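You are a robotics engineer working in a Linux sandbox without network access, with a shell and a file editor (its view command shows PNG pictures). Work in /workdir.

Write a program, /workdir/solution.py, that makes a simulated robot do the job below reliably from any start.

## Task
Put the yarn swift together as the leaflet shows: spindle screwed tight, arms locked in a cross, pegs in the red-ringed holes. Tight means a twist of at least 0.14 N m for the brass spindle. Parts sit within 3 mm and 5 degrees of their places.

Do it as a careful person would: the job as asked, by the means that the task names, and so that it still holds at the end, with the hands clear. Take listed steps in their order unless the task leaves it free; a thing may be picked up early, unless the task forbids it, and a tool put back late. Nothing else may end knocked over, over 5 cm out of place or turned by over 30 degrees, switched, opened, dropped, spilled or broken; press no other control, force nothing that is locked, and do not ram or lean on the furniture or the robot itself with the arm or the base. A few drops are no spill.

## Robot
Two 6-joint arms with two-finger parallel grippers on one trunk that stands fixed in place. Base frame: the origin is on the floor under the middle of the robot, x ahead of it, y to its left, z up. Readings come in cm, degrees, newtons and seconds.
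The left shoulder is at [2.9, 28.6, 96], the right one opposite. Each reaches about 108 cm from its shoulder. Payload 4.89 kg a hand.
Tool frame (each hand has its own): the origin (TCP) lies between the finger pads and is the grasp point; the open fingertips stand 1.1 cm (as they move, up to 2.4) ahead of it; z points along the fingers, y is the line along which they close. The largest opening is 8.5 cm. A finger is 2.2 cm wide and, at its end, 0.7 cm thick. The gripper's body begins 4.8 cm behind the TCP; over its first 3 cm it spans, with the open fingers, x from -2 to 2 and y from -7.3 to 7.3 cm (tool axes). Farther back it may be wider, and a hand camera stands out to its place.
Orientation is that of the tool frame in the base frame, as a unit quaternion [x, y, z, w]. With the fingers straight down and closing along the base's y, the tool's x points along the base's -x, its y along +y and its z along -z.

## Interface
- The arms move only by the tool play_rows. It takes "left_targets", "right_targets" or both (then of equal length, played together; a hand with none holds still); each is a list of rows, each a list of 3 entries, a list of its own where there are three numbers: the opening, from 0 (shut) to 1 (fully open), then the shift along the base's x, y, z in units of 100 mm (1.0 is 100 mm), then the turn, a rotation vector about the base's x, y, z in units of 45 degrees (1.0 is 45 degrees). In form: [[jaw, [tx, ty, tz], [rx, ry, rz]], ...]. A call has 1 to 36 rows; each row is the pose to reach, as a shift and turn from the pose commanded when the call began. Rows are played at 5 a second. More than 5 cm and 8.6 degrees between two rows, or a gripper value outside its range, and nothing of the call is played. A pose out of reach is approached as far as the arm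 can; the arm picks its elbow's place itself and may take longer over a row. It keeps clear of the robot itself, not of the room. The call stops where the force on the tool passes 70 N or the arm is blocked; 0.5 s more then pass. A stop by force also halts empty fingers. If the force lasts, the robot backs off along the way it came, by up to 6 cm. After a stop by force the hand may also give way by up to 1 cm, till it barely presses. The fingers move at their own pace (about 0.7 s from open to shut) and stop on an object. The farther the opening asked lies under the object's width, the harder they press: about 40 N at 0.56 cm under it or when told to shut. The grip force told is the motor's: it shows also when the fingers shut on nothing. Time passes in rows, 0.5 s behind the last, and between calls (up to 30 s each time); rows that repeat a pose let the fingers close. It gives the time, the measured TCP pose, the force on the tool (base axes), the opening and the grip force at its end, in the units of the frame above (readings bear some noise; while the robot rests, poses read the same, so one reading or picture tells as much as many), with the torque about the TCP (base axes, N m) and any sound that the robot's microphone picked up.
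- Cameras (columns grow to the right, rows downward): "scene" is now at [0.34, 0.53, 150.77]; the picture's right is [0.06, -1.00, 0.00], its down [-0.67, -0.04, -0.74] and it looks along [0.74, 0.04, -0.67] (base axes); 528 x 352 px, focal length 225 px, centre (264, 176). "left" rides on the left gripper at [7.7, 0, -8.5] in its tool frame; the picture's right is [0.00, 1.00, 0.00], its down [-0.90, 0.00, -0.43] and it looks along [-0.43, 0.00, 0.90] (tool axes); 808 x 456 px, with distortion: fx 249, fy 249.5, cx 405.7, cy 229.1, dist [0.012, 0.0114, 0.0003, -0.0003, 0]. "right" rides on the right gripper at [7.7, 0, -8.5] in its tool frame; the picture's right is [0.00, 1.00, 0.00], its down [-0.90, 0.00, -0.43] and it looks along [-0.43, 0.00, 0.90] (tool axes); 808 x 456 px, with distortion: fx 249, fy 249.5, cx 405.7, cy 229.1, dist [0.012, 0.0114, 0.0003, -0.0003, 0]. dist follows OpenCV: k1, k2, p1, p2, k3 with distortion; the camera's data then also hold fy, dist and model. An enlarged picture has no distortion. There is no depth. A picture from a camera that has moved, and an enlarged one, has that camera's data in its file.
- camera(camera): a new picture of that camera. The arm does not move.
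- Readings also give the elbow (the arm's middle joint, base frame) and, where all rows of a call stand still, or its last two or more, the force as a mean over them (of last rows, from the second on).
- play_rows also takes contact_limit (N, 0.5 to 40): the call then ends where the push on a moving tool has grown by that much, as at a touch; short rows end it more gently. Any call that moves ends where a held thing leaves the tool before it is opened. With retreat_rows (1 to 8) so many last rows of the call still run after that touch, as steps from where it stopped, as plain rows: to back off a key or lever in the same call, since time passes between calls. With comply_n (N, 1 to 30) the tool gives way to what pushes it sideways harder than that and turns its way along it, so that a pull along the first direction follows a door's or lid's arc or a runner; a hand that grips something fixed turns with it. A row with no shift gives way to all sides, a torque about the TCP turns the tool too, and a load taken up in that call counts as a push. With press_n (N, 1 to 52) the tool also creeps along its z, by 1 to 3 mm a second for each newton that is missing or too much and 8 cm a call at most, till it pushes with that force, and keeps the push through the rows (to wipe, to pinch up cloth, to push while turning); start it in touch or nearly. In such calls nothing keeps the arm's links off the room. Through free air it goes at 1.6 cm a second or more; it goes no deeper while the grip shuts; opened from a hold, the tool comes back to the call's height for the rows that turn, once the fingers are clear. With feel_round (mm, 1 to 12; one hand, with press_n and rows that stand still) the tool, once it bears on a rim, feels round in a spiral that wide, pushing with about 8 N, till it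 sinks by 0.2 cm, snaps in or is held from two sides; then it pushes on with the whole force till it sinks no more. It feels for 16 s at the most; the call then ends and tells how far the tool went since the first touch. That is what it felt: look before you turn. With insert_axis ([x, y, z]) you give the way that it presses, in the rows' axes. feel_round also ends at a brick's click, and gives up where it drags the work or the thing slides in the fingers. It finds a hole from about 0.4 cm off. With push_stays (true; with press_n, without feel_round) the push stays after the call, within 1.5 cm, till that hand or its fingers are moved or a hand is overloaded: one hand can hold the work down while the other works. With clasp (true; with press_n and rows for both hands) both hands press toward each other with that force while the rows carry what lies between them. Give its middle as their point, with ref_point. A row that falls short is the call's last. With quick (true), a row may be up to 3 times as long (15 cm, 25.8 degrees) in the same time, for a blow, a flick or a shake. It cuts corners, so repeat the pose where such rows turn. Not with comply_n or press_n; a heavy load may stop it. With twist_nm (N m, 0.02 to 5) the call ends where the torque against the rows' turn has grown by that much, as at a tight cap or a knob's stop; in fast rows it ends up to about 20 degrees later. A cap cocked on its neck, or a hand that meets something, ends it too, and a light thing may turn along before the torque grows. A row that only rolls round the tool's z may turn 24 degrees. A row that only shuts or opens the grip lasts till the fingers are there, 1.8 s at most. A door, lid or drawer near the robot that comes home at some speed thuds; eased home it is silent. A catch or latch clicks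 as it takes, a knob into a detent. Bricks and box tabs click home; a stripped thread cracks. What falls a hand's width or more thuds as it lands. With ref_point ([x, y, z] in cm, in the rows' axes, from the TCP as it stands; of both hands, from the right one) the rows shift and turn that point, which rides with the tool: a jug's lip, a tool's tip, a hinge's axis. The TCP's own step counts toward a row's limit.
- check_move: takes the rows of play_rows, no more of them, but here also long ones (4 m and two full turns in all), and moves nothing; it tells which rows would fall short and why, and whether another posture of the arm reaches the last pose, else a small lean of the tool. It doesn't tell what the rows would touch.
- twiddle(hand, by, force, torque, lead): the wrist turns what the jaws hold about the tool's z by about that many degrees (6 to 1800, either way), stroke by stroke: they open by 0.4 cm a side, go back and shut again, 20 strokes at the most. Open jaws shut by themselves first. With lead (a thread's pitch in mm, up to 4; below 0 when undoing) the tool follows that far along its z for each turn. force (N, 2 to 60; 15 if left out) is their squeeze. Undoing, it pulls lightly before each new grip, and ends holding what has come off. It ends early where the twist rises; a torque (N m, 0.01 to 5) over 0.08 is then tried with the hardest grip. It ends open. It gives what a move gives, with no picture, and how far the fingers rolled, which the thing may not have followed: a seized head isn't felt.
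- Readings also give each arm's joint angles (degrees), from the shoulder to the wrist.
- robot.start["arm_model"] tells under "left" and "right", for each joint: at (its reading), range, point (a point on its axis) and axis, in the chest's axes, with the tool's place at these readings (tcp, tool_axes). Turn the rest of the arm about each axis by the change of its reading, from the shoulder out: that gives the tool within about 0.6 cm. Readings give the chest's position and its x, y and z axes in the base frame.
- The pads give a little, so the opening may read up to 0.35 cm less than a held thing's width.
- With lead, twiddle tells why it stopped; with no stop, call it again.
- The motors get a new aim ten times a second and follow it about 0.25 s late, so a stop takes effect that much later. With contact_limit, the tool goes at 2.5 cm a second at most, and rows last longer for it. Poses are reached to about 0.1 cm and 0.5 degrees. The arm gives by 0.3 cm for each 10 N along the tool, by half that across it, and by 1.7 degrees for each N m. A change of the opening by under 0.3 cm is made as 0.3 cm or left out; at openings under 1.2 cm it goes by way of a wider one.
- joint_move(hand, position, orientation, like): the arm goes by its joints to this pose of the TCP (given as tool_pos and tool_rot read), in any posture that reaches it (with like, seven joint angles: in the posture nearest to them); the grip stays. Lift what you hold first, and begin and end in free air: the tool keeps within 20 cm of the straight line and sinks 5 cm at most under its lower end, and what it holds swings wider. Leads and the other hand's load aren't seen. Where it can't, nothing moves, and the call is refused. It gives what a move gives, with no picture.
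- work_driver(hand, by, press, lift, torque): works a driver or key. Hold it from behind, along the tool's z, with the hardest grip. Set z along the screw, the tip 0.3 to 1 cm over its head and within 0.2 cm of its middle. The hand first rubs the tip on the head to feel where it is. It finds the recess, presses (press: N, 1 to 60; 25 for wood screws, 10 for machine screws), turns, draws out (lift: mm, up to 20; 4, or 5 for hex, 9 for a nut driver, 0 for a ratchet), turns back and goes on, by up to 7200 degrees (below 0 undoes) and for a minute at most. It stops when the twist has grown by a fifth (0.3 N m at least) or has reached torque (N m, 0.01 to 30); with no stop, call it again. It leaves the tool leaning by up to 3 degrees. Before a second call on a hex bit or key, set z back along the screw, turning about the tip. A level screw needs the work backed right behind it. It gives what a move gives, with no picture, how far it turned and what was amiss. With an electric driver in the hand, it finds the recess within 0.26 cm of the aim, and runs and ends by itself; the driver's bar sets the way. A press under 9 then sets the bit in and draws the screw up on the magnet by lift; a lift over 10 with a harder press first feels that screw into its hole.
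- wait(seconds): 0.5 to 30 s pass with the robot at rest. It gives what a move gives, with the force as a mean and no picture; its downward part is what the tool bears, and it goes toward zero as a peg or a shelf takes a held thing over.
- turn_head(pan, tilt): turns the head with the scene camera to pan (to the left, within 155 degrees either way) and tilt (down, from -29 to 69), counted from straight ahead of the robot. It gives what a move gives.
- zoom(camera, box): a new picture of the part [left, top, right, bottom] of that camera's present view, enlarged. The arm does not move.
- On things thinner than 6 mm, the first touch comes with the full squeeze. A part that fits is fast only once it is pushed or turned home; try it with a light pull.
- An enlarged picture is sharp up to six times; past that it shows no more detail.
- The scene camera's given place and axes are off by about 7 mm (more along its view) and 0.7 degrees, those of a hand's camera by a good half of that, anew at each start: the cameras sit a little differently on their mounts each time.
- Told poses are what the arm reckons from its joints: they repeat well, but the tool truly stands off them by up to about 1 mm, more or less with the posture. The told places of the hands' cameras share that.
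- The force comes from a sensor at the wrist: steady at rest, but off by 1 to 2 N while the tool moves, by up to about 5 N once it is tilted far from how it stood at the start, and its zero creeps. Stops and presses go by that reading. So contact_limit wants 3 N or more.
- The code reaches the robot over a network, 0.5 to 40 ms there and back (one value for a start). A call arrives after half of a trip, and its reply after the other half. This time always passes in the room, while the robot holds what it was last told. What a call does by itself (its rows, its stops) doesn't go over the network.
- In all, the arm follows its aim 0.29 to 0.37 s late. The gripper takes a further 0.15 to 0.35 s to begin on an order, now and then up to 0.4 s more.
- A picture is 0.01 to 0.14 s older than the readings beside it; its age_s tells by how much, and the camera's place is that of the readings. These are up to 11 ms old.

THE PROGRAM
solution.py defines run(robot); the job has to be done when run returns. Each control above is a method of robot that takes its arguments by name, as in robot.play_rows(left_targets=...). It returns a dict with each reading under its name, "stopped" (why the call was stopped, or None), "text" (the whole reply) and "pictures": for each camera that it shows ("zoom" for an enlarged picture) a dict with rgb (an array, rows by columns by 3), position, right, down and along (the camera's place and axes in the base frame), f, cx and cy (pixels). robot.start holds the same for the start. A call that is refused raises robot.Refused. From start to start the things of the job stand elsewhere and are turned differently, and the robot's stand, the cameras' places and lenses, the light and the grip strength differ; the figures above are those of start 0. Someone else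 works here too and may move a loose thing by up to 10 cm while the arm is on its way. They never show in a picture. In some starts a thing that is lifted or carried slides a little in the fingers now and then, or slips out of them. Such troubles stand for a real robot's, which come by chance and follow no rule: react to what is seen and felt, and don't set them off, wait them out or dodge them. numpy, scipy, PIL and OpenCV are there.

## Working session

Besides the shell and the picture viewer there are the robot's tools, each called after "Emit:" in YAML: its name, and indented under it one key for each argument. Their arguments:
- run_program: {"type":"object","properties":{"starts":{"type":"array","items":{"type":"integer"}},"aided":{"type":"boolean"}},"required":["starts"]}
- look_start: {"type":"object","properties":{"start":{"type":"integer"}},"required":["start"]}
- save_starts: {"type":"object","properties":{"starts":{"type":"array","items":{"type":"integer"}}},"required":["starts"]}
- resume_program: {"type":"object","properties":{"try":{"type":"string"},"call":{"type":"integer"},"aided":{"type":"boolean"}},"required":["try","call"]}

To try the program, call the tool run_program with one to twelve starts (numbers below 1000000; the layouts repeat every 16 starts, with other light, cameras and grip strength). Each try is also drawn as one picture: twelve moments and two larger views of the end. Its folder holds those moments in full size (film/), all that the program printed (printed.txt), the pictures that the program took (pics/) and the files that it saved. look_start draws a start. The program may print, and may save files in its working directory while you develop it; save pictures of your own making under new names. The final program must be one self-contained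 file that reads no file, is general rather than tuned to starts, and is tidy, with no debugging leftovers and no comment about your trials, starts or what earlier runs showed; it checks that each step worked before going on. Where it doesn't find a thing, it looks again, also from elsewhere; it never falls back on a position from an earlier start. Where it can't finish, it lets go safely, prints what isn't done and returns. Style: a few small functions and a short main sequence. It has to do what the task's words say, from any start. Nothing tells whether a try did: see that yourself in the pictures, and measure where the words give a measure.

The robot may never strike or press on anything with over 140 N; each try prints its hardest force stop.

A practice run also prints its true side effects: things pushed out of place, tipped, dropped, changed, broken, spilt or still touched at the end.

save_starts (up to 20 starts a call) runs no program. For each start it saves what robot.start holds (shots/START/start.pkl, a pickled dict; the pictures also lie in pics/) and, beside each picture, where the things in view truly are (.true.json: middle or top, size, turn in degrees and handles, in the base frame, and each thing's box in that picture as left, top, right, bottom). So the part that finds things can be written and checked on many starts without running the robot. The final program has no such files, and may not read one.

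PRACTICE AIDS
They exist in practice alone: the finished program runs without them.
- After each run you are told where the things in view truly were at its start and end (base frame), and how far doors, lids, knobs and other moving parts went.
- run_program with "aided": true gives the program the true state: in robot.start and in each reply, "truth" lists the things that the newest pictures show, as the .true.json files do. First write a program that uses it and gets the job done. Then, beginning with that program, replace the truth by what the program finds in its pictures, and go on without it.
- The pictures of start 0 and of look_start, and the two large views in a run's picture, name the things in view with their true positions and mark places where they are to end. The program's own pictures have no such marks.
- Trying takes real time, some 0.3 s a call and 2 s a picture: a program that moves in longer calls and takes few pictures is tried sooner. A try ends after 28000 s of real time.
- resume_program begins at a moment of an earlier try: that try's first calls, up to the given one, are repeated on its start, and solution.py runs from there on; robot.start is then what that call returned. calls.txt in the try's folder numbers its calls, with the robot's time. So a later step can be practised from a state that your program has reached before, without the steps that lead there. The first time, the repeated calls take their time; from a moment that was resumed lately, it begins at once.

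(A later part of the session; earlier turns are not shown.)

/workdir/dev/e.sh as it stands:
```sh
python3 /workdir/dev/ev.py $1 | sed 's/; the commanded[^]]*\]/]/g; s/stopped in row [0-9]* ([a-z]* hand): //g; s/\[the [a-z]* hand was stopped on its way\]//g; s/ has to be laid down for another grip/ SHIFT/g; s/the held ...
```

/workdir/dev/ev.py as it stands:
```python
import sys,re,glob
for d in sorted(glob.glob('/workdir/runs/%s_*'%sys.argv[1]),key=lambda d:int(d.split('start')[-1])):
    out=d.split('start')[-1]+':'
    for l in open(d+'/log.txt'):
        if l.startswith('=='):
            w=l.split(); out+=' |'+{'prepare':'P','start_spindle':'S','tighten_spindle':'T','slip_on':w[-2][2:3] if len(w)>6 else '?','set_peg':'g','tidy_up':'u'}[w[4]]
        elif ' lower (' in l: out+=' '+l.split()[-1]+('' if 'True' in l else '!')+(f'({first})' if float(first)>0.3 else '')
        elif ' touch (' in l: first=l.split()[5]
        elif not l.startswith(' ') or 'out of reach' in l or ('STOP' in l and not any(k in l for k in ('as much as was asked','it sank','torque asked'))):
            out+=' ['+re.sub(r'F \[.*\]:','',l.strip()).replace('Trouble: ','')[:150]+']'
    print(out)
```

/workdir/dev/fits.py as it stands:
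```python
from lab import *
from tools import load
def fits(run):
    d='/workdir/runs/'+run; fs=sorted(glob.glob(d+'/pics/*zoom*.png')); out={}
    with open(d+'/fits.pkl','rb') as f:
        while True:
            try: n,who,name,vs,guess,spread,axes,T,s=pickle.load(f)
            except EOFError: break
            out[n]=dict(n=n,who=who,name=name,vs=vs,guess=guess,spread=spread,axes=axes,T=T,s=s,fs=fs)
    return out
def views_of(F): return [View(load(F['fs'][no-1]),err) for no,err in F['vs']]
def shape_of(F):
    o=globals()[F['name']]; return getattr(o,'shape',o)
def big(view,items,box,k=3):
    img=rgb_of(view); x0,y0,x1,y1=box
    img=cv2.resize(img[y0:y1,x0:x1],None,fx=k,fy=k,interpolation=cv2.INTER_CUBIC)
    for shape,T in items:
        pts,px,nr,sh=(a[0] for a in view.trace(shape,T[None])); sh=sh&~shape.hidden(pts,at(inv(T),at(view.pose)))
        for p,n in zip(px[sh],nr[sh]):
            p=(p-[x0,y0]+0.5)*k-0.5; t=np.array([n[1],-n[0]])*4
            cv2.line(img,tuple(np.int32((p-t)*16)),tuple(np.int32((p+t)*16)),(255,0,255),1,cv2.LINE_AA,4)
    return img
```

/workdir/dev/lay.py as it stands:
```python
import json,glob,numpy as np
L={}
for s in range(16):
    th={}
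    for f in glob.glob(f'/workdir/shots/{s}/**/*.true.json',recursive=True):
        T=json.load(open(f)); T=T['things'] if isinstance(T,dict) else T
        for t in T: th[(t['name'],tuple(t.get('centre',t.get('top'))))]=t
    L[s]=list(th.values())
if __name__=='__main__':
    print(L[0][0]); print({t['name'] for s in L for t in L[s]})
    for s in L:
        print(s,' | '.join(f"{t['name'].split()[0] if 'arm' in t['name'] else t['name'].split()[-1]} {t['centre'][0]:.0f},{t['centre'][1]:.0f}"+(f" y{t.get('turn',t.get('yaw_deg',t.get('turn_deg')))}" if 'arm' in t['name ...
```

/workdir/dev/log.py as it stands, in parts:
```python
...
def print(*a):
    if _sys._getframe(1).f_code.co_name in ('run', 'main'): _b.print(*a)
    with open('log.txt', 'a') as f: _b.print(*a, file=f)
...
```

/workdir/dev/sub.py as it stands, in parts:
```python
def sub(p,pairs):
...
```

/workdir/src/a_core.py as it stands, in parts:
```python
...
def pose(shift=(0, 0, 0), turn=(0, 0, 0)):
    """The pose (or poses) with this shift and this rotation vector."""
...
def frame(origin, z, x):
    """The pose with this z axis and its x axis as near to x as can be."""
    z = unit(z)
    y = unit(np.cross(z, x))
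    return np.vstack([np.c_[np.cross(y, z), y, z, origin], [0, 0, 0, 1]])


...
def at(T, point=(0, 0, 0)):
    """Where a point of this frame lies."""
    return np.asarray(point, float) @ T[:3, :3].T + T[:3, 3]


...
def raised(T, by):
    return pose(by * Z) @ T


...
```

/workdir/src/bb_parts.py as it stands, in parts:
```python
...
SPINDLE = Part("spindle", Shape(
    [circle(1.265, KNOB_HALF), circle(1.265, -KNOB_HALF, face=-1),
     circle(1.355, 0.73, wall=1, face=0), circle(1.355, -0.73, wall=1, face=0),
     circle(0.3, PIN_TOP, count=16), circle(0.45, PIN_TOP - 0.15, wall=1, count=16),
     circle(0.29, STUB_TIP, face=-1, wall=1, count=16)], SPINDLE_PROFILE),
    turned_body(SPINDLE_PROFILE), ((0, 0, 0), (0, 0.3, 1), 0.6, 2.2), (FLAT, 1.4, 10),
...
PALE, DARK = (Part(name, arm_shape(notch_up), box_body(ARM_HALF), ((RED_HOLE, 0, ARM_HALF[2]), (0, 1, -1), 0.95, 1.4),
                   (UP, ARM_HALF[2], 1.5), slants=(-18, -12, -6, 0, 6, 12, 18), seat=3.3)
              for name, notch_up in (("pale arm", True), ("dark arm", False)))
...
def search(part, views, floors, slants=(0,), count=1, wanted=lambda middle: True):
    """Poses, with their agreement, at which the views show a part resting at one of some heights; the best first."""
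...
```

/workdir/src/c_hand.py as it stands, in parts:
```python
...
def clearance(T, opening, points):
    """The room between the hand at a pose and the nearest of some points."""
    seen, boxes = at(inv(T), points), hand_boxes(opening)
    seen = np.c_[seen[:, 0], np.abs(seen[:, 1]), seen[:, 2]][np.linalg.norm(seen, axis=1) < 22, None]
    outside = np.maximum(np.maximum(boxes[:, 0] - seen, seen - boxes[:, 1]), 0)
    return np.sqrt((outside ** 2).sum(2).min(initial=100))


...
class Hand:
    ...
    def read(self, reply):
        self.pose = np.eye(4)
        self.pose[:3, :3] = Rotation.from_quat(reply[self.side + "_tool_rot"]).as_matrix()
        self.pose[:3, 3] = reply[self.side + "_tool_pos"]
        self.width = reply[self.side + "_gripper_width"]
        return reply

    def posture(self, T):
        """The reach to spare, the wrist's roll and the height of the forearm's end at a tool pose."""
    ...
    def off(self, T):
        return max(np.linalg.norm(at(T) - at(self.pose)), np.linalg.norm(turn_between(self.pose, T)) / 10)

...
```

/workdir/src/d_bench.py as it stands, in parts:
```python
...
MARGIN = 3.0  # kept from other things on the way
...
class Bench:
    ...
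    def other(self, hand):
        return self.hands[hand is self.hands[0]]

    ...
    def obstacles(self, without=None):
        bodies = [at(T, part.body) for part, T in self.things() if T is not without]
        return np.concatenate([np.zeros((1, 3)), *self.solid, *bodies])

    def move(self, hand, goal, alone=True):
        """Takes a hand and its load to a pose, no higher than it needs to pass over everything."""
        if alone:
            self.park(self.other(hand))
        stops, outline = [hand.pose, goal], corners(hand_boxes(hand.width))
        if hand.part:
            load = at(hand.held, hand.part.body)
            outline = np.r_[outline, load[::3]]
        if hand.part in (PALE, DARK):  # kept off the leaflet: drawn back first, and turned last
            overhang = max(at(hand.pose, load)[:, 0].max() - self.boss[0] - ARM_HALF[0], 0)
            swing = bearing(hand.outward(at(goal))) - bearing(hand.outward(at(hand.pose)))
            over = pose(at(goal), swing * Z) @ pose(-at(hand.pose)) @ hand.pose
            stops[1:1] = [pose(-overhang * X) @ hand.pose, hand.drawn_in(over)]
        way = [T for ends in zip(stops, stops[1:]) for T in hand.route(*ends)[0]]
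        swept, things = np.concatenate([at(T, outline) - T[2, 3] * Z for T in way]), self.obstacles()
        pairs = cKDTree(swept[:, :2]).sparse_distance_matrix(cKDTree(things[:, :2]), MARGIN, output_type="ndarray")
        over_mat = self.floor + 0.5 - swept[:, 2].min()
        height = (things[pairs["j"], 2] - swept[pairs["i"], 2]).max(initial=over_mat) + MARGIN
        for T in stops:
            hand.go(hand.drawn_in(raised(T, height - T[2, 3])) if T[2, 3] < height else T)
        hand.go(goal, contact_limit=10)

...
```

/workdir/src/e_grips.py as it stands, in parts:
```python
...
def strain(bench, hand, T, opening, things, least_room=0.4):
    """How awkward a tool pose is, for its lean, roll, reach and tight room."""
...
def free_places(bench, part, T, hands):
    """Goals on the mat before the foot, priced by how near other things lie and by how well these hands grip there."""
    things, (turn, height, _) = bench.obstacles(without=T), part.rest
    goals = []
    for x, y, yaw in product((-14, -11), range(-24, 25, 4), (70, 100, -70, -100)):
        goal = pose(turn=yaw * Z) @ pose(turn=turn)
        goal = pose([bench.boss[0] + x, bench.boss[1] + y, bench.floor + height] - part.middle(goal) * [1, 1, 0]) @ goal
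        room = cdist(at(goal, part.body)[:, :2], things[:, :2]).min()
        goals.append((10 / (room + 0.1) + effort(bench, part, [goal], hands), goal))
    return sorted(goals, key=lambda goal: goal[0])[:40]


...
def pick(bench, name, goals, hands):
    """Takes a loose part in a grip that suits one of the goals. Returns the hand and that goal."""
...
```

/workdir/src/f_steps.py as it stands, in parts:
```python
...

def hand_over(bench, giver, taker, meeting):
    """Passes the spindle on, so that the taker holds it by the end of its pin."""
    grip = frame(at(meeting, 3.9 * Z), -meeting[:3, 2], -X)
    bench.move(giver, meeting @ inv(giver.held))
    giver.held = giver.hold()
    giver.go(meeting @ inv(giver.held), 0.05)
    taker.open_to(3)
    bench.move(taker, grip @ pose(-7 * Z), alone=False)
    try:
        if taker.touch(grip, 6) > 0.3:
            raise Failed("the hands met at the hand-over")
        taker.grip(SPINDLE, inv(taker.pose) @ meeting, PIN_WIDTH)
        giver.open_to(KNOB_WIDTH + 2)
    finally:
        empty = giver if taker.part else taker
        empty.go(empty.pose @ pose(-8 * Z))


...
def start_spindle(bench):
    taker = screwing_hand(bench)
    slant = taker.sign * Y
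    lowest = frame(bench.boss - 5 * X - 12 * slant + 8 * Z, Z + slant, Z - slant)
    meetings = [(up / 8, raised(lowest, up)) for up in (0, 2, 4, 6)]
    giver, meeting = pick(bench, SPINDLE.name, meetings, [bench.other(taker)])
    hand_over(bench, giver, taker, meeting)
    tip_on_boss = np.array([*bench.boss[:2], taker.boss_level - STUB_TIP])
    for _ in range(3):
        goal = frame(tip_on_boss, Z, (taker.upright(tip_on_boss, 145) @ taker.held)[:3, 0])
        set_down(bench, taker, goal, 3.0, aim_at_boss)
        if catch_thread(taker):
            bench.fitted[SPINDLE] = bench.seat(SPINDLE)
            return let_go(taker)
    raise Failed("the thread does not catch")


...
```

Emit:
run_program:
  starts: [64,65,66,67,68,69,70,71,72,73,74,75]

```text
start 64: the program ran to its end; ended at 919 s after 351 calls; force stops 0; side effects: none; picture: runs/027_start64/film.png
truly, at the start (base frame, cm): bearing ring middle [77.5, -28.5, 76.3], turned -90.0 degrees; pale swift arm middle [96.9, 12.9, 76.0], turned -85.0 degrees; dark swift arm middle [94.5, -27.2, 76.0], turned 77.0 degrees; yarn peg middle [76.5, 38.0, 80.3], turned -90.0 degrees; yarn peg middle [76.5, 33.2, 80.3], turned -90.0 degrees; yarn peg middle [76.5, 28.4, 80.3], turned -90.0 degrees; yarn peg middle [76.5, 23.6, 80.3], turned -90.0 degrees; brass spindle middle [83.4, -23.3, 76.5], turned -53.0 degrees
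truly, at the end (base frame, cm): bearing ring middle [81.5, 3.0, 80.1], turned -77.0 degrees; pale swift arm middle [81.6, 3.0, 81.4], turned -150.0 degrees; dark swift arm middle [81.6, 3.0, 81.4], turned 120.0 degrees; yarn peg middle [92.3, 9.3, 85.8], turned -121.0 degrees; yarn peg middle [87.8, -7.8, 85.8], turned 163.0 degrees; yarn peg middle [75.3, 13.9, 85.8], turned -109.0 degrees; yarn peg middle [70.8, -3.3, 85.8], turned -48.0 degrees; brass spindle middle [81.5, 3.0, 80.4], turned 39.0 degrees

start 65: the program ran to its end; ended at 929 s after 360 calls; force stops 0; side effects: none; picture: runs/027_start65/film.png
truly, at the start (base frame, cm): bearing ring middle [77.5, -38.5, 76.3], turned -90.0 degrees; pale swift arm middle [92.7, 15.5, 76.0], turned -88.0 degrees; dark swift arm middle [89.9, -34.4, 76.0], turned 90.0 degrees; yarn peg middle [76.5, 28.0, 80.3], turned -90.0 degrees; yarn peg middle [76.5, 23.2, 80.3], turned -90.0 degrees; yarn peg middle [76.5, 18.4, 80.3], turned -90.0 degrees; yarn peg middle [76.5, 13.6, 80.3], turned -90.0 degrees; brass spindle middle [73.6, -19.1, 76.5], turned 28.0 degrees
truly, at the end (base frame, cm): bearing ring middle [81.5, -7.0, 80.1], turned -74.0 degrees; pale swift arm middle [81.5, -6.9, 81.4], turned -90.0 degrees; dark swift arm middle [81.5, -7.0, 81.4], turned 180.0 degrees; yarn peg middle [81.4, -19.4, 85.8], turned -45.0 degrees; yarn peg middle [69.0, -6.8, 85.8], turned -137.0 degrees; yarn peg middle [81.6, 5.5, 85.8], turned -32.0 degrees; yarn peg middle [94.0, -7.1, 85.8], turned -137.0 degrees; brass spindle middle [81.5, -7.0, 80.4], turned 34.0 degrees

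start 66: the program ran to its end; ended at 1027 s after 393 calls; force stops 0; side effects: none; picture: runs/027_start66/film.png
truly, at the start (base frame, cm): bearing ring middle [77.5, -23.5, 76.3], turned -90.0 degrees; pale swift arm middle [92.7, 30.5, 76.0], turned -88.0 degrees; dark swift arm middle [92.7, -14.5, 76.0], turned -92.0 degrees; yarn peg middle [76.5, 43.0, 80.3], turned -90.0 degrees; yarn peg middle [76.5, 38.2, 80.3], turned -90.0 degrees; yarn peg middle [76.5, 33.4, 80.3], turned -90.0 degrees; yarn peg middle [76.5, 28.6, 80.3], turned -90.0 degrees; brass spindle middle [78.6, -18.2, 76.7], turned -114.0 degrees; swift foot middle [81.5, 8.0, 76.6], turned -90.0 degrees; yarn swift project board middle [81.5, 8.0, 75.4], turned -90.0 degrees
truly, at the end (base frame, cm): bearing ring middle [81.5, 8.0, 80.1], turned -47.0 degrees; pale swift arm middle [81.5, 8.1, 81.4], turned -160.0 degrees; dark swift arm middle [81.5, 8.1, 81.4], turned -70.0 degrees; yarn peg middle [69.8, 3.8, 85.8], turned -134.0 degrees; yarn peg middle [77.3, 19.8, 85.8], turned -163.0 degrees; yarn peg middle [85.8, -3.7, 85.8], turned -180.0 degrees; yarn peg middle [93.3, 12.3, 85.8], turned -165.0 degrees; brass spindle middle [81.5, 8.0, 80.4], turned 63.0 degrees
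Trouble: the spindle has to be laid down for another grip

start 67: the program ran to its end; ended at 935 s after 359 calls; force stops 0; side effects: none; picture: runs/027_start67/film.png
truly, at the start (base frame, cm): bearing ring middle [77.5, -33.5, 76.3], turned -90.0 degrees; pale swift arm middle [97.4, 28.6, 76.0], turned -173.0 degrees; dark swift arm middle [91.1, -29.5, 76.0], turned 78.0 degrees; yarn peg middle [76.5, 33.0, 80.3], turned -90.0 degrees; yarn peg middle [76.5, 28.2, 80.3], turned -90.0 degrees; yarn peg middle [76.5, 23.4, 80.3], turned -90.0 degrees; yarn peg middle [76.5, 18.6, 80.3], turned -90.0 degrees; brass spindle middle [80.6, -16.7, 76.5], turned -37.0 degrees; swift foot middle [81.5, -2.0, 76.6], turned -90.0 degrees; yarn swift project board middle [81.5, -2.0, 75.4], turned -90.0 degrees
truly, at the end (base frame, cm): bearing ring middle [81.4, -2.1, 80.1], turned -91.0 degrees; pale swift arm middle [81.4, -2.0, 81.4], turned -180.0 degrees; dark swift arm middle [81.4, -2.1, 81.4], turned 90.0 degrees; yarn peg middle [81.5, -14.5, 85.8], turned -48.0 degrees; yarn peg middle [81.4, 10.4, 85.8], turned -166.0 degrees; yarn peg middle [68.9, -2.0, 85.8], turned -109.0 degrees; yarn peg middle [93.9, -2.0, 85.8], turned -122.0 degrees; brass spindle middle [81.4, -2.1, 80.4], turned 22.0 degrees

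start 68: the program ran to its end; ended at 914 s after 358 calls; force stops 0; side effects: none; picture: runs/027_start68/film.png
truly, at the start (base frame, cm): bearing ring middle [77.5, -23.5, 76.3], turned -90.0 degrees; pale swift arm middle [90.5, 40.4, 76.0], turned 112.0 degrees; dark swift arm middle [92.7, -14.5, 76.0], turned -92.0 degrees; yarn peg middle [76.5, 43.0, 80.3], turned -90.0 degrees; yarn peg middle [76.5, 38.2, 80.3], turned -90.0 degrees; yarn peg middle [76.5, 33.4, 80.3], turned -90.0 degrees; yarn peg middle [76.5, 28.6, 80.3], turned -90.0 degrees; brass spindle middle [81.8, -15.4, 76.5], turned -124.0 degrees; swift foot middle [81.5, 8.0, 76.6], turned -90.0 degrees; yarn swift project board middle [81.5, 8.0, 75.4], turned -90.0 degrees
truly, at the end (base frame, cm): bearing ring middle [81.5, 8.0, 80.1], turned -71.0 degrees; pale swift arm middle [81.5, 8.0, 81.4], turned -160.0 degrees; dark swift arm middle [81.5, 8.0, 81.4], turned -70.0 degrees; yarn peg middle [69.7, 3.8, 85.8], turned -134.0 degrees; yarn peg middle [77.3, 19.8, 85.8], turned -163.0 degrees; yarn peg middle [85.8, -3.8, 85.8], turned 165.0 degrees; yarn peg middle [93.3, 12.1, 85.8], turned -163.0 degrees; brass spindle middle [81.5, 8.0, 80.4], turned 53.0 degrees

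start 69: the program ran to its end; ended at 1181 s after 462 calls; force stops 0; side effects: none; picture: runs/027_start69/film.png
truly, at the start (base frame, cm): bearing ring middle [77.5, -28.5, 76.3], turned -90.0 degrees; pale swift arm middle [90.4, 30.9, 76.0], turned 101.0 degrees; dark swift arm middle [92.7, -19.5, 76.0], turned -92.0 degrees; yarn peg middle [76.5, 38.0, 80.3], turned -90.0 degrees; yarn peg middle [76.5, 33.2, 80.3], turned -90.0 degrees; yarn peg middle [76.5, 28.4, 80.3], turned -90.0 degrees; yarn peg middle [76.5, 23.6, 80.3], turned -90.0 degrees; brass spindle middle [85.3, -25.0, 76.5], turned 48.0 degrees
truly, at the end (base frame, cm): bearing ring middle [81.6, 3.1, 80.1], turned 43.0 degrees; pale swift arm middle [81.5, 3.0, 81.4], turned -159.0 degrees; dark swift arm middle [81.5, 3.0, 81.4], turned -69.0 degrees; yarn peg middle [69.9, -1.5, 85.8], turned -135.0 degrees; yarn peg middle [93.2, 7.5, 85.8], turned 170.0 degrees; yarn peg middle [77.0, 14.7, 85.8], turned -104.0 degrees; yarn peg middle [86.1, -8.6, 85.8], turned -133.0 degrees; brass spindle middle [81.5, 3.0, 80.4], turned -10.0 degrees
Trouble: the spindle is no longer where it was
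Trouble: the spindle has to be laid down for another grip

start 70: the program ran to its end; ended at 949 s after 363 calls; force stops 0; side effects: none; picture: runs/027_start70/film.png
truly, at the start (base frame, cm): bearing ring middle [77.5, -33.5, 76.3], turned -90.0 degrees; pale swift arm middle [86.2, 33.5, 76.0], turned 94.0 degrees; dark swift arm middle [92.7, -24.5, 76.0], turned -92.0 degrees; yarn peg middle [76.5, 33.0, 80.3], turned -90.0 degrees; yarn peg middle [76.5, 28.2, 80.3], turned -90.0 degrees; yarn peg middle [76.5, 23.4, 80.3], turned -90.0 degrees; yarn peg middle [76.5, 18.6, 80.3], turned -90.0 degrees; brass spindle middle [72.3, -28.2, 76.5], turned 52.0 degrees; swift foot middle [81.5, -2.0, 76.6], turned -90.0 degrees; yarn swift project board middle [81.5, -2.0, 75.4], turned -90.0 degrees
truly, at the end (base frame, cm): bearing ring middle [81.5, -2.0, 80.1], turned -89.0 degrees; pale swift arm middle [81.5, -2.0, 81.4], turned 40.0 degrees; dark swift arm middle [81.5, -2.0, 81.4], turned -50.0 degrees; yarn peg middle [91.1, 6.0, 85.8], turned -49.0 degrees; yarn peg middle [71.9, -10.0, 85.8], turned -67.0 degrees; yarn peg middle [73.5, 7.6, 85.8], turned -114.0 degrees; yarn peg middle [89.5, -11.6, 85.8], turned -141.0 degrees; brass spindle middle [81.5, -2.0, 80.4], turned 39.0 degrees

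start 71: the program ran to its end; ended at 920 s after 359 calls; force stops 0; side effects: none; picture: runs/027_start71/film.png
truly, at the start (base frame, cm): bearing ring middle [77.5, -23.5, 76.3], turned -90.0 degrees; pale swift arm middle [85.2, 40.2, 76.0], turned 82.0 degrees; dark swift arm middle [93.7, -19.3, 76.0], turned 95.0 degrees; yarn peg middle [76.5, 43.0, 80.3], turned -90.0 degrees; yarn peg middle [76.5, 38.2, 80.3], turned -90.0 degrees; yarn peg middle [76.5, 33.4, 80.3], turned -90.0 degrees; yarn peg middle [76.5, 28.6, 80.3], turned -90.0 degrees; brass spindle middle [75.4, -6.3, 76.5], turned 78.0 degrees; swift foot middle [81.5, 8.0, 76.6], turned -90.0 degrees
truly, at the end (base frame, cm): bearing ring middle [81.5, 8.0, 80.1], turned -47.0 degrees; pale swift arm middle [81.5, 8.0, 81.4], turned 20.0 degrees; dark swift arm middle [81.4, 8.0, 81.4], turned 110.0 degrees; yarn peg middle [69.7, 3.7, 85.8], turned -119.0 degrees; yarn peg middle [77.1, 19.7, 85.8], turned -164.0 degrees; yarn peg middle [85.7, -3.7, 85.8], turned 174.0 degrees; yarn peg middle [93.2, 12.3, 85.8], turned -163.0 degrees; brass spindle middle [81.5, 8.0, 80.4], turned 53.0 degrees

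start 72: the program ran to its end; ended at 1162 s after 456 calls; force stops 0; side effects: none; picture: runs/027_start72/film.png
truly, at the start (base frame, cm): bearing ring middle [77.5, -33.5, 76.3], turned -90.0 degrees; pale swift arm middle [82.5, 34.4, 76.0], turned -86.0 degrees; dark swift arm middle [92.7, -24.5, 76.0], turned -92.0 degrees; yarn peg middle [76.5, 33.0, 80.3], turned -90.0 degrees; yarn peg middle [76.5, 28.2, 80.3], turned -90.0 degrees; yarn peg middle [76.5, 23.4, 80.3], turned -90.0 degrees; yarn peg middle [76.5, 18.6, 80.3], turned -90.0 degrees; brass spindle middle [86.4, -27.9, 76.5], turned 159.0 degrees; swift foot middle [81.5, -2.0, 76.6], turned -90.0 degrees; yarn swift project board middle [81.5, -2.0, 75.4], turned -90.0 degrees
truly, at the end (base frame, cm): pale swift arm middle [81.5, -2.0, 81.4], turned -90.0 degrees; dark swift arm middle [81.5, -2.0, 81.4], turned 1.0 degrees; yarn peg middle [81.6, -14.5, 85.8], turned -62.0 degrees; yarn peg middle [81.4, 10.5, 85.8], turned -167.0 degrees; yarn peg middle [69.1, -2.1, 85.8], turned -117.0 degrees; yarn peg middle [94.0, -1.8, 85.8], turned -123.0 degrees; brass spindle middle [81.5, -2.0, 80.4], turned -113.0 degrees
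Trouble: the spindle has to be laid down for another grip

start 73: the program ran to its end; ended at 941 s after 357 calls; force stops 0; side effects: none; picture: runs/027_start73/film.png
truly, at the start (base frame, cm): bearing ring middle [82.5, -33.5, 76.3], turned -90.0 degrees; pale swift arm middle [94.7, 29.8, 76.0], turned -112.0 degrees; dark swift arm middle [97.7, -24.5, 76.0], turned -92.0 degrees; yarn peg middle [81.5, 33.0, 80.3], turned -90.0 degrees; yarn peg middle [81.5, 28.2, 80.3], turned -90.0 degrees; yarn peg middle [81.5, 23.4, 80.3], turned -90.0 degrees; yarn peg middle [81.5, 18.6, 80.3], turned -90.0 degrees; brass spindle middle [77.6, -24.7, 76.5], turned -47.0 degrees
truly, at the end (base frame, cm): bearing ring middle [86.5, -1.9, 80.1], turned -75.0 degrees; pale swift arm middle [86.4, -1.9, 81.4], turned 21.0 degrees; dark swift arm middle [86.4, -1.9, 81.4], turned -69.0 degrees; yarn peg middle [98.1, 2.5, 85.8], turned -41.0 degrees; yarn peg middle [82.0, 9.8, 85.8], turned -91.0 degrees; yarn peg middle [74.8, -6.3, 85.8], turned -55.0 degrees; yarn peg middle [90.8, -13.6, 85.8], turned -133.0 degrees; brass spindle middle [86.5, -1.9, 80.4], turned -112.0 degrees

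start 74: the program ran to its end; ended at 1070 s after 328 calls; force stops 0; side effects: swift spindle on the floor; picture: runs/027_start74/film.png
truly, at the start (base frame, cm): bearing ring middle [77.5, -23.5, 76.3], turned -90.0 degrees; pale swift arm middle [94.1, 37.5, 76.0], turned -99.0 degrees; dark swift arm middle [92.7, -14.5, 76.0], turned -92.0 degrees; yarn peg middle [76.5, 43.0, 80.3], turned -90.0 degrees; yarn peg middle [76.5, 38.2, 80.3], turned -90.0 degrees; yarn peg middle [76.5, 33.4, 80.3], turned -90.0 degrees; yarn peg middle [76.5, 28.6, 80.3], turned -90.0 degrees; brass spindle middle [86.2, -15.0, 76.5], turned 63.0 degrees
truly, at the end (base frame, cm): bearing ring middle [77.5, -23.5, 76.3], turned -90.0 degrees; pale swift arm middle [94.1, 37.5, 76.0], turned -99.0 degrees; dark swift arm middle [92.7, -14.5, 76.0], turned -92.0 degrees; yarn peg middle [76.5, 43.0, 80.3], turned -90.0 degrees; yarn peg middle [76.5, 38.2, 80.3], turned -90.0 degrees; yarn peg middle [76.5, 33.4, 80.3], turned -90.0 degrees; yarn peg middle [76.5, 28.6, 80.3], turned -90.0 degrees; brass spindle middle [69.8, -19.1, 1.4], turned 93.0 degrees
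Trouble: the spindle slipped out
Trouble: the spindle is not to be seen
Trouble: the spindle is not to be seen
Trouble: the spindle is not to be seen
Trouble: the spindle is not to be seen
Trouble: the spindle is not to be seen
Trouble: the spindle is not to be seen
Not done: set the spindle into the foot
Not done: screw the spindle tight
Not done: put on the bearing ring
Not done: put on the pale arm
Not done: put on the dark arm
Not done: set peg 1 of 4
Not done: set peg 2 of 4
Not done: set peg 3 of 4
Not done: set peg 4 of 4

start 75: the program ran to its end; ended at 922 s after 356 calls; force stops 0; side effects: none; picture: runs/027_start75/film.png
truly, at the start (base frame, cm): bearing ring middle [82.5, -23.5, 76.3], turned -90.0 degrees; pale swift arm middle [94.6, 40.3, 76.0], turned -71.0 degrees; dark swift arm middle [97.7, -14.5, 76.0], turned -92.0 degrees; yarn peg middle [81.5, 43.0, 80.3], turned -90.0 degrees; yarn peg middle [81.5, 38.2, 80.3], turned -90.0 degrees; yarn peg middle [81.5, 33.4, 80.3], turned -90.0 degrees; yarn peg middle [81.5, 28.6, 80.3], turned -90.0 degrees; brass spindle middle [88.7, -3.3, 76.5], turned -3.0 degrees
truly, at the end (base frame, cm): bearing ring middle [86.5, 8.0, 80.1], turned 163.0 degrees; pale swift arm middle [86.5, 8.0, 81.4], turned -90.0 degrees; dark swift arm middle [86.5, 8.0, 81.4], turned -180.0 degrees; yarn peg middle [74.0, 8.0, 85.8], turned -109.0 degrees; yarn peg middle [86.5, 20.6, 85.8], turned -153.0 degrees; yarn peg middle [86.5, -4.5, 85.8], turned 177.0 degrees; yarn peg middle [99.0, 8.0, 85.8], turned 178.0 degrees; brass spindle middle [86.5, 8.0, 80.4], turned 43.0 degrees
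```

```bash
cd /workdir && sh dev/e.sh 027; sed -n 5,32p runs/027_start74/log.txt | cut -c1-250; echo; grep -v "^  #" runs/027_start72/log.txt | sed -n 5,40p | cut -c1-220
```

```text
64: |P |S 0.08 |T |b 0.14 |p 0.14 |d 0.06 |g -0.03 |g 0.02 |g 0.03 |g 0.06 |u
65: |P |S 0.19 |T |b 0.13 |p 0.08 |d 0.25 |g -0.03 |g 0.10 |g 0.05(0.56) |g 0.02 |u
66: |P |S [the spindle SHIFT] |u 1.66!(1.66) |P |S 0.07 |T |b 0.08 |p 0.08 |d 0.03 |g 0.07 |g 0.04 |g -0.01 |g 0.02 |u
67: |P |S 0.14 |T |b 0.16 |p 0.17 |d 0.09(1.40) |g -0.04 |g 0.05 |g 0.03 |g -0.00 |u
68: |P |S 0.03 |T |b 0.10 |p 0.08 |d 0.09(2.05) |g 0.02 |g 0.05 |g -0.01 |g 0.02 |u
69: |P |S [the spindle is no longer where it was] |u |P |S [the spindle SHIFT] |u [t267.3 right STOP at [ 76.86 -20.33  82.77] w 0.0  LOST] 2.19!(2.19) |P |S 0.10 |T |b 0.10 |p 0.13 |d 1.33!(1.59) 0.04 |g 0.01(0.72) |g 0.04 |g 0.08 |g 0.03 |u
70: |P |S 0.04 |T |b 0.16 |p 0.07(2.94) |d 0.08 |g -0.02 |g 0.08 |g -0.05 |g 0.00 |u
71: |P |S 0.09 |T |b 0.10 |p 0.11 |d -0.03(1.89) |g 0.03 |g 0.02 |g 0.06 |g -0.01 |u
72: |P |S [the spindle SHIFT] |u 1.45!(1.47) |P |S 0.11 |T |b 0.06 |p 0.18 |d 0.87!(0.89) 0.82!(1.76) 0.06(1.97) |g -0.00 |g 0.04 |g 0.06 |g 0.05 |u
73: |P |S -0.09 |T |b 0.11 |p 0.07 |d 0.14(0.71) |g 0.07 |g -0.02 |g 0.05 |g 0.04 |u
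74: |P |S [t195.7 right STOP at [78.08 -6.8  86.46] w 0.0  LOST] [the spindle slipped out] |u |P |S [the spindle is not to be seen] |u |P |S [the spindle is not to be seen] |u |P |S [the spindle is not to be seen] |u |P |S [the spindle is not to be seen] |u |P |S [the spindle is not to be seen] |u |P |S [the spindle is not to be seen] |u [Not done: set the spindle into the foot] [Not done: screw the spindle tight] [Not done: put on the bearing ring] [Not done: put on the pale arm] [Not done: put on the dark arm] [Not done: set peg 1 of 4] [Not done: set peg 2 of 4] [Not done: set peg 3 of 4] [Not done: set peg 4 of 4]
75: |P |S 0.08 |T |b 0.10 |p 0.15 |d 0.06(2.02) |g 0.01 |g 0.05 |g 0.00 |g 0.01 |u
== t138.1 cpu 51 start_spindle []
  #1 t172.5 inspect SPINDLE score 0.59 at [ 85.03 -15.96  76.6 ] moved [-0.06 -0.07  0.15] turned [-1.02  0.08  0.88] pics [27, 28]
  t172.5 plan (0.0s): spindle right tool [ 85.12 -15.74  78.07] z [-0.11 -0.19 -0.97] posture [  4.83 -25.86 103.17] held [-0.1   0.    1.48] clear 3.0 width 2.8 goal [76.54 -3.88 86.1 ] yaw -90 posture [ 17.47 -79.95 106.63] clear 9.7
  #2 t179.4 take SPINDLE score 0.53 at [ 85.07 -15.95  76.59] moved [ 0.04  0.01 -0.01] turned [ 0.    0.   -0.08] pics [29]
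  t185.9 touch (0.0s): right short 0.13 at [ 85.18 -15.83  78.13] miss [ 0.02 -0.1   0.07]
  t187.9 grip (0.0s): right spindle width 2.76
  #3 t189.6 hold SPINDLE score 0.51 at [ 85.09 -16.05  78.99] moved [-0.04  0.02  0.12] turned [ 0.   -0.12 -0.05] pics [30]
  #4 t189.6 hold SPINDLE score 0.28 at [ 86.   -15.23  79.25] moved [-1.18  0.07 -0.4 ] turned [-0.04  5.94  0.07] pics [30]
  #5 t189.6 hold SPINDLE score 0.51 at [ 85.09 -16.05  78.98] moved [0.02 0.02 1.57] turned [ 0.04 -0.07  0.07] pics [30]
  t195.7 right STOP at [78.08 -6.8  86.46] w 0.0 F [0.7, 0.3, -0.4] T [0.0, 0.1, 0.06]: stopped in row 15 (right hand): the held thing left the tool; the commanded pose is now the measured one
Trouble: the spindle slipped out
== t195.7 cpu 53 tidy_up []
      heard: thud
== t206.5 cpu 53 prepare []
  #6 t274.7 inspect SPINDLE score 0.12 at [80.76  8.46 78.29] moved [-0.78  0.33 -1.01] turned [-5.96 -6.15 -0.  ] pics [37, 38]
  t314.8 survey (132.3s): boss [81.54  8.13 78.1 ] dark arm[ 92.76 -14.41  75.95] block[ 77.5  -14.92  75.72] bearing ring[ 77.54 -23.44  76.23] pale arm[94.09 37.64 75.95] peg[76.48 28.7  76.79] peg[76.5  33.5  76.74] peg[76.51 38.3  76.78] peg[76.4
== t314.8 cpu 186 start_spindle []
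Trouble: the spindle is not to be seen
== t314.8 cpu 186 tidy_up []
== t352.4 cpu 186 prepare []
  #7 t418.3 inspect SPINDLE score 0.14 at [80.7   8.46 78.35] moved [-0.84  0.35 -0.94] turned [-5.88 -6.19 -0.  ] pics [55, 56]
  t458.4 survey (135.0s): boss [81.54  8.11 78.1 ] dark arm[ 92.75 -14.41  75.97] pale arm[94.09 37.63 75.96] block[ 77.49 -14.89  75.72] bearing ring[ 77.53 -23.42  76.24] peg[76.51 28.7  76.78] peg[76.52 33.51 76.75] peg[76.51 38.31 76.77] peg[76.5
== t458.4 cpu 321 start_spindle []
Trouble: the spindle is not to be seen
== t458.4 cpu 321 tidy_up []
== t496.0 cpu 321 prepare []
  #8 t561.8 inspect SPINDLE score 0.13 at [80.79  8.56 78.26] moved [-0.76  0.46 -1.03] turned [-5.62 -6.7   0.01] pics [73, 74]
  t601.9 survey (130.3s): boss [81.55  8.1  78.1 ] dark arm[ 92.74 -14.43  75.97] pale arm[94.09 37.62 75.95] block[ 77.51 -14.93  75.72] bearing ring[ 77.53 -23.46  76.25] peg[76.5  28.69 76.79] peg[76.51 33.5  76.73] peg[76.51 38.31 76.77] peg[76.4

== t138.2 cpu 50 start_spindle []
  t173.0 plan (0.0s): none
  t173.0 plan (0.7s): spindle right tool [ 85.27 -27.92  78.07] z [ 0.01  0.01 -1.  ] posture [ 12.21   3.37 102.21] held [-2.6 -0.   1.6] clear 4.5 width 0.9 goal [ 67.78 -14.96  76.52] yaw -70 posture [ 25.04  84.42 10
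  t185.1 touch (0.0s): right short 0.06 at [ 85.32 -27.93  78.05] miss [ 0.04 -0.02 -0.03]
  t187.0 grip (0.0s): right spindle width 0.88
Trouble: the spindle has to be laid down for another grip
== t188.7 cpu 52 tidy_up []
  t203.7 right STOP at [ 66.89 -12.54  78.06] w 0.88 F [0.0, 0.3, 0.6] T [-0.07, -0.02, 0.03]: stopped in row 15 (right hand): the force on the tool changed by as much as was asked; the commanded pose now lies on the row
  t203.7 touch (0.0s): right short 1.47 at [ 66.89 -12.54  78.06] miss [0.01 0.   1.47]
  t205.1 right STOP at [ 66.89 -12.52  78.04] w 0.88 F [0.0, 0.2, 1.4] T [-0.09, -0.03, 0.03]: stopped in row 5 (right hand): the force on the tool changed by as much as was asked; the commanded pose now lies on the row'
  t206.5 right STOP at [ 66.89 -12.52  78.04] w 0.88 F [0.2, 0.1, 1.3] T [-0.09, 0.03, 0.02]: stopped in row 5 (right hand): the force on the tool changed by as much as was asked; the commanded pose now lies on the row's
  t207.8 right STOP at [ 66.89 -12.52  78.04] w 0.88 F [0.2, 0.1, 1.3] T [-0.11, -0.01, 0.03]: stopped in row 5 (right hand): the force on the tool changed by as much as was asked; the commanded pose now lies on the row'
  t207.8 lower (0.0s): right False rest 1.45
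== t218.3 cpu 53 prepare []
  t323.2 survey (46.3s): boss [81.44 -2.05 78.12] dark arm[ 92.66 -24.55  76.02] pale arm[82.51 34.36 76.05] bearing ring[ 77.49 -33.54  76.33] block[ 77.45 -25.05  75.84] peg[76.48 18.53 76.88] peg[76.5  32.98 76.93] pe
== t323.2 cpu 99 start_spindle []
  t339.8 plan (0.0s): spindle right tool [ 64.14 -15.87  77.75] z [ 0.07 -0.2  -0.98] posture [ 28.55 -91.35 101.28] held [-0.06  0.    1.29] clear 9.4 width 2.8 goal [ 76.44 -14.05  86.12] yaw -90 posture [ 20.08 -89.39
  t356.0 touch (0.0s): right short 0.03 at [ 64.18 -15.88  77.76] miss [0.03 0.   0.01]
  t358.1 grip (0.0s): right spindle width 2.76
  t385.1 touch (0.0s): left short 0.08 at [ 76.5  -11.35  88.87] miss [ 0.06 -0.05 -0.  ]
  t387.2 grip (0.0s): left spindle width 0.88
  t412.3 left STOP at [81.53 -1.99 83.49] w 0.88 F [-0.7, -0.6, -0.1] T [0.11, -0.07, 0.01]: stopped in row 15 (left hand): the force on the tool changed by as much as was asked; the commanded pose now lies on the row's 
  t412.3 touch (0.0s): left short 0.11 at [81.53 -1.99 83.49] miss [-0.01 -0.01  0.11]
  t412.3 lower (0.0s): left True rest 0.11
  t423.1 left STOP at [81.54 -1.96 83.4 ] w 0.88 F [-1.5, 0.2, 0.1] T [0.07, 0.02, 0.0]: stopped in row 8 (left hand): the force on the tool changed by as much as was asked; the commanded pose now lies on the row's line,
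== t426.6 cpu 104 tighten_spindle []
  t460.8 touch (0.0s): right short 0.08 at [81.55 -1.99 81.51] miss [0.04 0.04 0.05]
      fingers rolled: 1050.0
  t600.1 right STOP at [81.43 -2.   81.13] w 4.16 F [-0.1, 0.3, 0.4] T [-0.05, 0.01, 0.01]: the twist at the wrist rose to the torque asked for
      fingers rolled: 817.0
== t611.0 cpu 105 slip_on ['bearing ring']
  t616.4 plan (0.1s): bearing ring right tool [ 77.49 -33.54  78.35] z [ 0. -0. -1.] posture [ 20.64  -3.65 102.54] held [ 0.   -0.    2.07] clear 3.4 width 3.6 goal [81.49 -2.   80.12] yaw 180 posture [  6.61  18.9  106
  t627.1 touch (0.0s): right short 0.04 at [ 77.5  -33.57  78.32] miss [ 0.01 -0.03 -0.03]
  t629.0 grip (0.0s): right bearing ring width 3.6
  t650.1 touch (0.0s): right short 0.06 at [81.5  -2.02 82.15] miss [0.   0.02 0.06]
  t650.1 lower (0.0s): right True rest 0.06
```

```bash
cd /workdir && cat dev/sp6.py; echo ------; cat dev/plan1.py; python3 - <<'E'
import glob,re
for f in sorted(glob.glob('/workdir/runs/02[3-7]*/log.txt')):
    L=open(f).read().split('\n')
    for i,l in enumerate(L):
        if 'has to be laid down' in l:
            p=[x for x in L[:i] if ' plan (' in x][-1]
            nxt=[x for x in L[i:] if 'survey' in x][:1]
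            print(f.split('/')[3], re.search(r'goal \[.*?\] yaw -?\d+',p).group(0), re.findall(r'spindle(\[.*?\])',nxt[0]) if nxt else None)
E
```

```text
from fits import *
from lay import L
class R:
    def __init__(s,n): s.start=pickle.load(open(f'/workdir/shots/{n}/start.pkl','rb'))
seen={}
for d in sorted(glob.glob('/workdir/runs/02[23]_*')):
    run=d.split('/')[-1]; n=int(run.split('start')[1])%16
    seen[n]=[f for f in fits(run).values() if f['name']=='SPINDLE'][0]['T']
for n,S in sorted(seen.items()):
    b=Bench(R(n)); T=L[n]; b.floor=75.1
    b.boss=np.array(tr(T,'bearing')[0]['centre'])+[4,31.5,1.8]
    for h in b.hands: h.boss_level=78.1
    arms={p:pose(tr(T,nm)[0]['centre'],tr(T,nm)[0]['yaw']*Z) for p,nm in ((PALE,'pale'),(DARK,'dark'))}
    pegs=[pose(b.boss+[-5,20.6+4.8*k,-1.2]) for k in range(4)]
    b.loose=list(arms.items())+[(PEG,P) for P in pegs]+[(BLOCK,pose(b.boss+[-4,-23,-2.3])),(RING,pose(tr(T,'bearing')[0]['centre'])),(SPINDLE,S)]
    t=time.time(); out=f"{n} S {at(S)[:2].round(1)} {bearing(S[:3,2]):.0f}"
    for k in range(3):
        taker=screwing_hand(b); slant=taker.sign*Y
        ms=[(up/8,frame(b.boss-5*X-12*slant+up*Z,Z+slant,Z-slant)) for up in (8,10,12,14)]
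        hs=[b.other(taker)]
        d=plan(b,SPINDLE,S,ms,hs)
        w=d or plan(b,SPINDLE,S,free_places(b,SPINDLE,S,hs),b.hands,anyhow=True)
        if not w: out+=' NONE'; break
        h,tool,held,width,goal=w
        out+=f" | {'direct' if d else 'SHIFT'} {h.side[0]} w{width} post {np.round(h.posture(tool),1)[:2]} lean {angle_between(tool[:3,2],-Z):.0f} held {at(held)[2]:.2f} cl {clearance(tool,width+1,b.obstacles(S)):.1f} up {goal[2,3]-78.1:.0f} cl {clearance(goal@inv(held),width+1,b.obstacles(S)):.1f}"
        if d: break
        out+=f" to {(at(goal)-b.boss).round(1)} {bearing(goal[:3,2]):.0f}"; S=goal; b.loose[-1]=(SPINDLE,S)
    print(out,f"{time.time()-t:.1f}s")
------
from lab import *
from lay import L
class R:
    def __init__(s,n): s.start=pickle.load(open(f'/workdir/shots/{n}/start.pkl','rb'))
for n in range(16):
    b=Bench(R(n)); T=L[n]; b.floor=75.1
    b.boss=np.array(tr(T,'bearing')[0]['centre'])+[4,31.5,1.8]
    for h in b.hands: h.boss_level=78.1
    arms={p:pose(tr(T,nm)[0]['centre'],tr(T,nm)[0]['yaw']*Z) for p,nm in ((PALE,'pale'),(DARK,'dark'))}
    pegs=[pose(b.boss+[-5,20.6+4.8*k,-1.2]) for k in range(4)]
    b.loose=list(arms.items())+[(PEG,P) for P in pegs]; b.solid=[at(pose(at(P)-0.7*Z),BLOCK.body) for P in pegs]+[at(pose(b.boss+[-4,-23,-2.3]),BLOCK.body)]
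    b.fitted={SPINDLE:b.seat(SPINDLE),RING:b.seat(RING)}
    t=time.time(); G=cross_goals(b); out=f"{n} {b.boss[:2]} {time.time()-t:.1f}s"
    try:
        for p in (PALE,DARK):
            h,tool,held,_,goal=plan(b,p,arms[p],G if p is PALE else [(0,x) for x in places(b,DARK,b.yaw(PALE))],b.hands)
            out+=f" | {h.side[0]} x{held[0,3]:.1f} yaw {bearing(goal[:3,0]):.0f} sp {h.posture(tool)[0]:.1f}/{h.posture(goal@inv(held))[0]:.1f} roll {h.posture(goal@inv(held))[1]:.0f} cl {clearance(tool,4.4,b.obstacles(arms[p])):.1f}"
            b.loose=[x for x in b.loose if x[0] is not p]; b.fitted[p]=goal
        for k in range(4):
            number=max(set(range(4))-b.pegged,key=lambda n: gap(at(b.hole(n)),b.hands[0].base))
            h,tool,held,_,goal=plan(b,PEG,pegs[k],[(0,x) for x in places(b,PEG,b.yaw(PALE)+90*number)],b.hands)
            out+=f" {h.side[0]}{angle_between(held[:3,2],-Z):.0f}({h.posture(goal@inv(held))[0]:.0f})"
            b.loose=[x for x in b.loose if x[1] is not pegs[k]]; b.pegged.add(number)
    except Failed as e: out+=' FAIL '+str(e)
    print(out)
023_start18 goal [67.91 -4.75 76.52] yaw -70 ['[67.96 -4.63 76.33]']
023_start24 goal [ 67.88 -14.83  76.56] yaw -70 ['[ 71.3  -13.53  76.61]']
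023_start25 goal [ 72.94 -13.14  76.41] yaw 70 ['[ 73.01 -13.14  76.46]']
023_start27 goal [ 71.82 -15.56  75.86] yaw -100 []
023_start28 goal [67.85  0.18 76.57] yaw -70 ['[67.76  0.3  76.59]']
025_start33 goal [ 66.97 -26.5   75.93] yaw -100 []
025_start34 goal [67.85 -4.94 76.49] yaw -70 ['[67.94 -4.9  76.48]']
025_start41 goal [ 72.3  -13.15  76.53] yaw 100 ['[ 72.26 -13.17  76.57]']
025_start44 goal [67.84  0.06 76.48] yaw -70 ['[67.45  0.25 76.52]']
026_start40 goal [ 67.75 -14.97  76.53] yaw -70 ['[ 82.11 -20.72  76.66]']
026_start41 goal [ 72.34 -13.15  76.59] yaw 100 ['[ 76.   -12.71  76.69]']
026_start50 goal [67.81 -4.9  76.6 ] yaw -70 ['[67.76 -4.89 76.52]']
026_start60 goal [67.85  0.13 76.46] yaw -70 ['[68.78  0.64 76.39]']
027_start66 goal [67.9  -4.8  76.57] yaw -70 ['[67.93 -4.7  76.64]']
027_start69 goal [67.41 -9.84 76.52] yaw -100 ['[ 65.37 -29.31  76.45]']
027_start72 goal [ 67.78 -14.96  76.52] yaw -70 ['[ 64.22 -16.08  76.56]']
```

```bash
cd /workdir && python3 - <<'E'
import sys; sys.path.insert(0,'/workdir/dev')
from sub import sub
sub('d_bench.py',[
('''        over_mat = self.floor + 0.5 - swept[:, 2].min()
        height = (things[pairs["j"], 2] - swept[pairs["i"], 2]).max(initial=over_mat) + MARGIN
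''','''        height = (things[pairs["j"], 2] - swept[pairs["i"], 2]).max(initial=self.floor + 0.5 - swept[:, 2].min())
        crosswise = hand.part is SPINDLE and abs(hand.held[2, 2]) < 0.8  # held so, it has little room to slide
        height += MARGIN / 2 if crosswise else MARGIN
'''),
])
sub('e_grips.py',[
('''    """Goals on the mat before the foot, priced by how near other things lie and by how well these hands grip there."""
    things, (turn, height, _) = bench.obstacles(without=T), part.rest
    goals = []
    for x, y, yaw in product((-14, -11), range(-24, 25, 4), (70, 100, -70, -100)):
        goal = pose(turn=yaw * Z) @ pose(turn=turn)
''','''    """Goals on the mat before the foot, priced by how near other things lie and by how well these hands grip there.

    An arm lies along the edge of the bench, and a round part across it, so that it cannot roll off.
    """
    things, (turn, height, _) = bench.obstacles(without=T), part.rest
    goals = []
    for x, y, yaw in product((-13, -11), range(-24, 25, 4), (-12, 12, 168, 192)):
        goal = pose(turn=(yaw + 90 * (part in (PALE, DARK))) * Z) @ pose(turn=turn)
'''),
])
sub('f_steps.py',[
('''def hand_over(bench, giver, taker, meeting):
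    """Passes the spindle on, so that the taker holds it by the end of its pin."""
    grip = frame(at(meeting, 3.9 * Z), -meeting[:3, 2], -X)
''','''def pin_grip(T):
    """The tool pose that holds the spindle at T by the end of its pin."""
    return frame(at(T, 3.9 * Z), -T[:3, 2], -X)


def meetings(bench, taker):
    """Poses beside the foot in which the spindle can change hands, priced by their height and the taker's strain."""
    slant, things = taker.sign * Y, bench.obstacles()
    lowest = frame(bench.boss - 5 * X - 12 * slant + 1.5 * Z, Z + slant, Z - slant)
    return [(up / 2 + strain(bench, taker, pin_grip(raised(lowest, up)), 3, things, 1.0), raised(lowest, up))
            for up in (0, 1.5, 3, 5, 8, 12)]


def hand_over(bench, giver, taker, meeting):
    """Passes the spindle on, from a grip on its knob to one on its pin."""
    grip = pin_grip(meeting)
'''),
('''    slant = taker.sign * Y
    lowest = frame(bench.boss - 5 * X - 12 * slant + 8 * Z, Z + slant, Z - slant)
    meetings = [(up / 8, raised(lowest, up)) for up in (0, 2, 4, 6)]
    giver, meeting = pick(bench, SPINDLE.name, meetings, [bench.other(taker)])
''','''    giver, meeting = pick(bench, SPINDLE.name, meetings(bench, taker), [bench.other(taker)])
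'''),
])
E
cd dev && python3 - <<'E'
s=open('sp6.py').read()
s=s.replace("ms=[(up/8,frame(b.boss-5*X-12*slant+up*Z,Z+slant,Z-slant)) for up in (8,10,12,14)]","ms=meetings(b,taker)")
s=s.replace("if d: break","if d:\n            out+=f' taker cl {clearance(pin_grip(goal),3,b.obstacles(S)):.1f} {np.round(taker.posture(pin_grip(goal)))}'; break")
s=s.replace("up {goal[2,3]-78.1:.0f}","up {goal[2,3]-75.1:.1f}")
open('sp7.py','w').write(s)
E
python3 sp7.py
```

```text
0 S [ 82.8 -22. ] -59 | direct r w2.8 post [11.1 61. ] lean 10 held 1.30 cl 1.0 up 4.5 cl 3.7 taker cl 3.2 [ 16. -19.  97.] 0.0s
1 S [ 72.6 -20.3] 49 | direct r w2.8 post [ 17.  -39.7] lean 12 held 1.41 cl 4.9 up 4.5 cl 3.8 taker cl 3.2 [ 11. -28.  96.] 0.0s
2 S [ 79.7 -19.4] 134 | SHIFT r w0.9 post [  28.9 -121.4] lean 31 held 2.14 cl 0.4 up 1.4 cl 5.6 to [-13.9 -11.8  -1.6] -12 | direct r w2.8 post [16.  30.4] lean 12 held 1.29 cl 6.1 up 4.5 cl 3.7 taker cl 3.2 [ 18. -14.  98.] 0.8s
3 S [ 79.6 -15.5] -49 | direct r w2.8 post [11.8 55.3] lean 12 held 1.33 cl 3.4 up 4.5 cl 3.8 taker cl 3.2 [ 13. -24.  97.] 0.0s
4 S [ 82.3 -13.9] -113 | direct r w2.8 post [ 13.7 120.9] lean 13 held 1.44 cl 0.4 up 4.5 cl 3.8 taker cl 3.2 [ 18. -14.  98.] 0.0s
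5 S [ 83.8 -25.6] 24 | direct r w2.8 post [  7.  -22.1] lean 13 held 1.47 cl 3.1 up 4.5 cl 3.9 taker cl 3.2 [ 16. -19.  97.] 0.0s
6 S [ 72.2 -29.7] 86 | direct r w2.8 post [ 23.3 -82.7] lean 12 held 1.33 cl 1.7 up 4.5 cl 3.8 taker cl 3.2 [ 13. -24.  97.] 0.0s
7 S [75.8 -7.8] 104 | direct r w2.8 post [ 15.4 -83.6] lean 13 held 1.46 cl 4.2 up 4.5 cl 3.9 taker cl 3.2 [ 18. -14.  98.] 0.0s
8 S [ 87.9 -28. ] 177 | SHIFT r w0.9 post [12.7  5.4] lean 5 held 1.60 cl 4.2 up 1.4 cl 5.3 to [-12.1  11.8  -1.6] 168 | SHIFT r w0.9 post [12.8 43.6] lean 0 held 1.60 cl 5.3 up 1.4 cl 9.5 to [-12.1 -11.8  -1.6] -168 | SHIFT l w0.9 post [  9.6 134.5] lean 0 held 1.60 cl 7.7 up 1.4 cl 6.1 to [-13.9 -11.8  -1.6] -12 2.4s
9 S [ 77.4 -23.3] -83 | direct l w2.8 post [ 1.2 50.4] lean 13 held 1.51 cl 0.6 up 16.5 cl 1.9 taker cl 10.0 [  9.  19. 109.] 0.0s
10 S [ 85. -16.] 39 | direct r w2.8 post [  5.  -26.1] lean 12 held 1.45 cl 2.7 up 4.5 cl 3.9 taker cl 3.2 [ 18. -14.  98.] 0.0s
11 S [87.2 -3. ] -11 | direct r w2.8 post [ 2.6 27.5] lean 1 held 1.10 cl 0.8 up 4.5 cl 0.9 taker cl 3.2 [ 13. -13.  98.] 0.0s
12 S [81.3  3.5] -123 | SHIFT l w0.9 post [  9.1 103.2] lean 2 held 1.60 cl 3.7 up 1.4 cl 5.7 to [-13.9 -11.8  -1.6] -12 | direct r w2.8 post [13.4 33.9] lean 12 held 1.29 cl 6.1 up 4.5 cl 3.7 taker cl 3.2 [19. -9. 98.] 0.7s
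13 S [87.6 -6.6] -112 | direct r w2.8 post [  8.5 124.3] lean 13 held 1.44 cl 0.7 up 4.5 cl 3.8 taker cl 3.2 [19. -9. 98.] 0.0s
14 S [78.3 -9.5] 70 | direct r w2.8 post [  9.3 -51.7] lean 12 held 1.29 cl 4.0 up 4.5 cl 3.7 taker cl 3.2 [ 16. -19.  97.] 0.0s
15 S [ 72.5 -21.4] -15 | direct r w2.8 post [17.8 19.6] lean 12 held 1.35 cl 1.5 up 4.5 cl 3.8 taker cl 3.2 [ 16. -19.  97.] 0.0s
```

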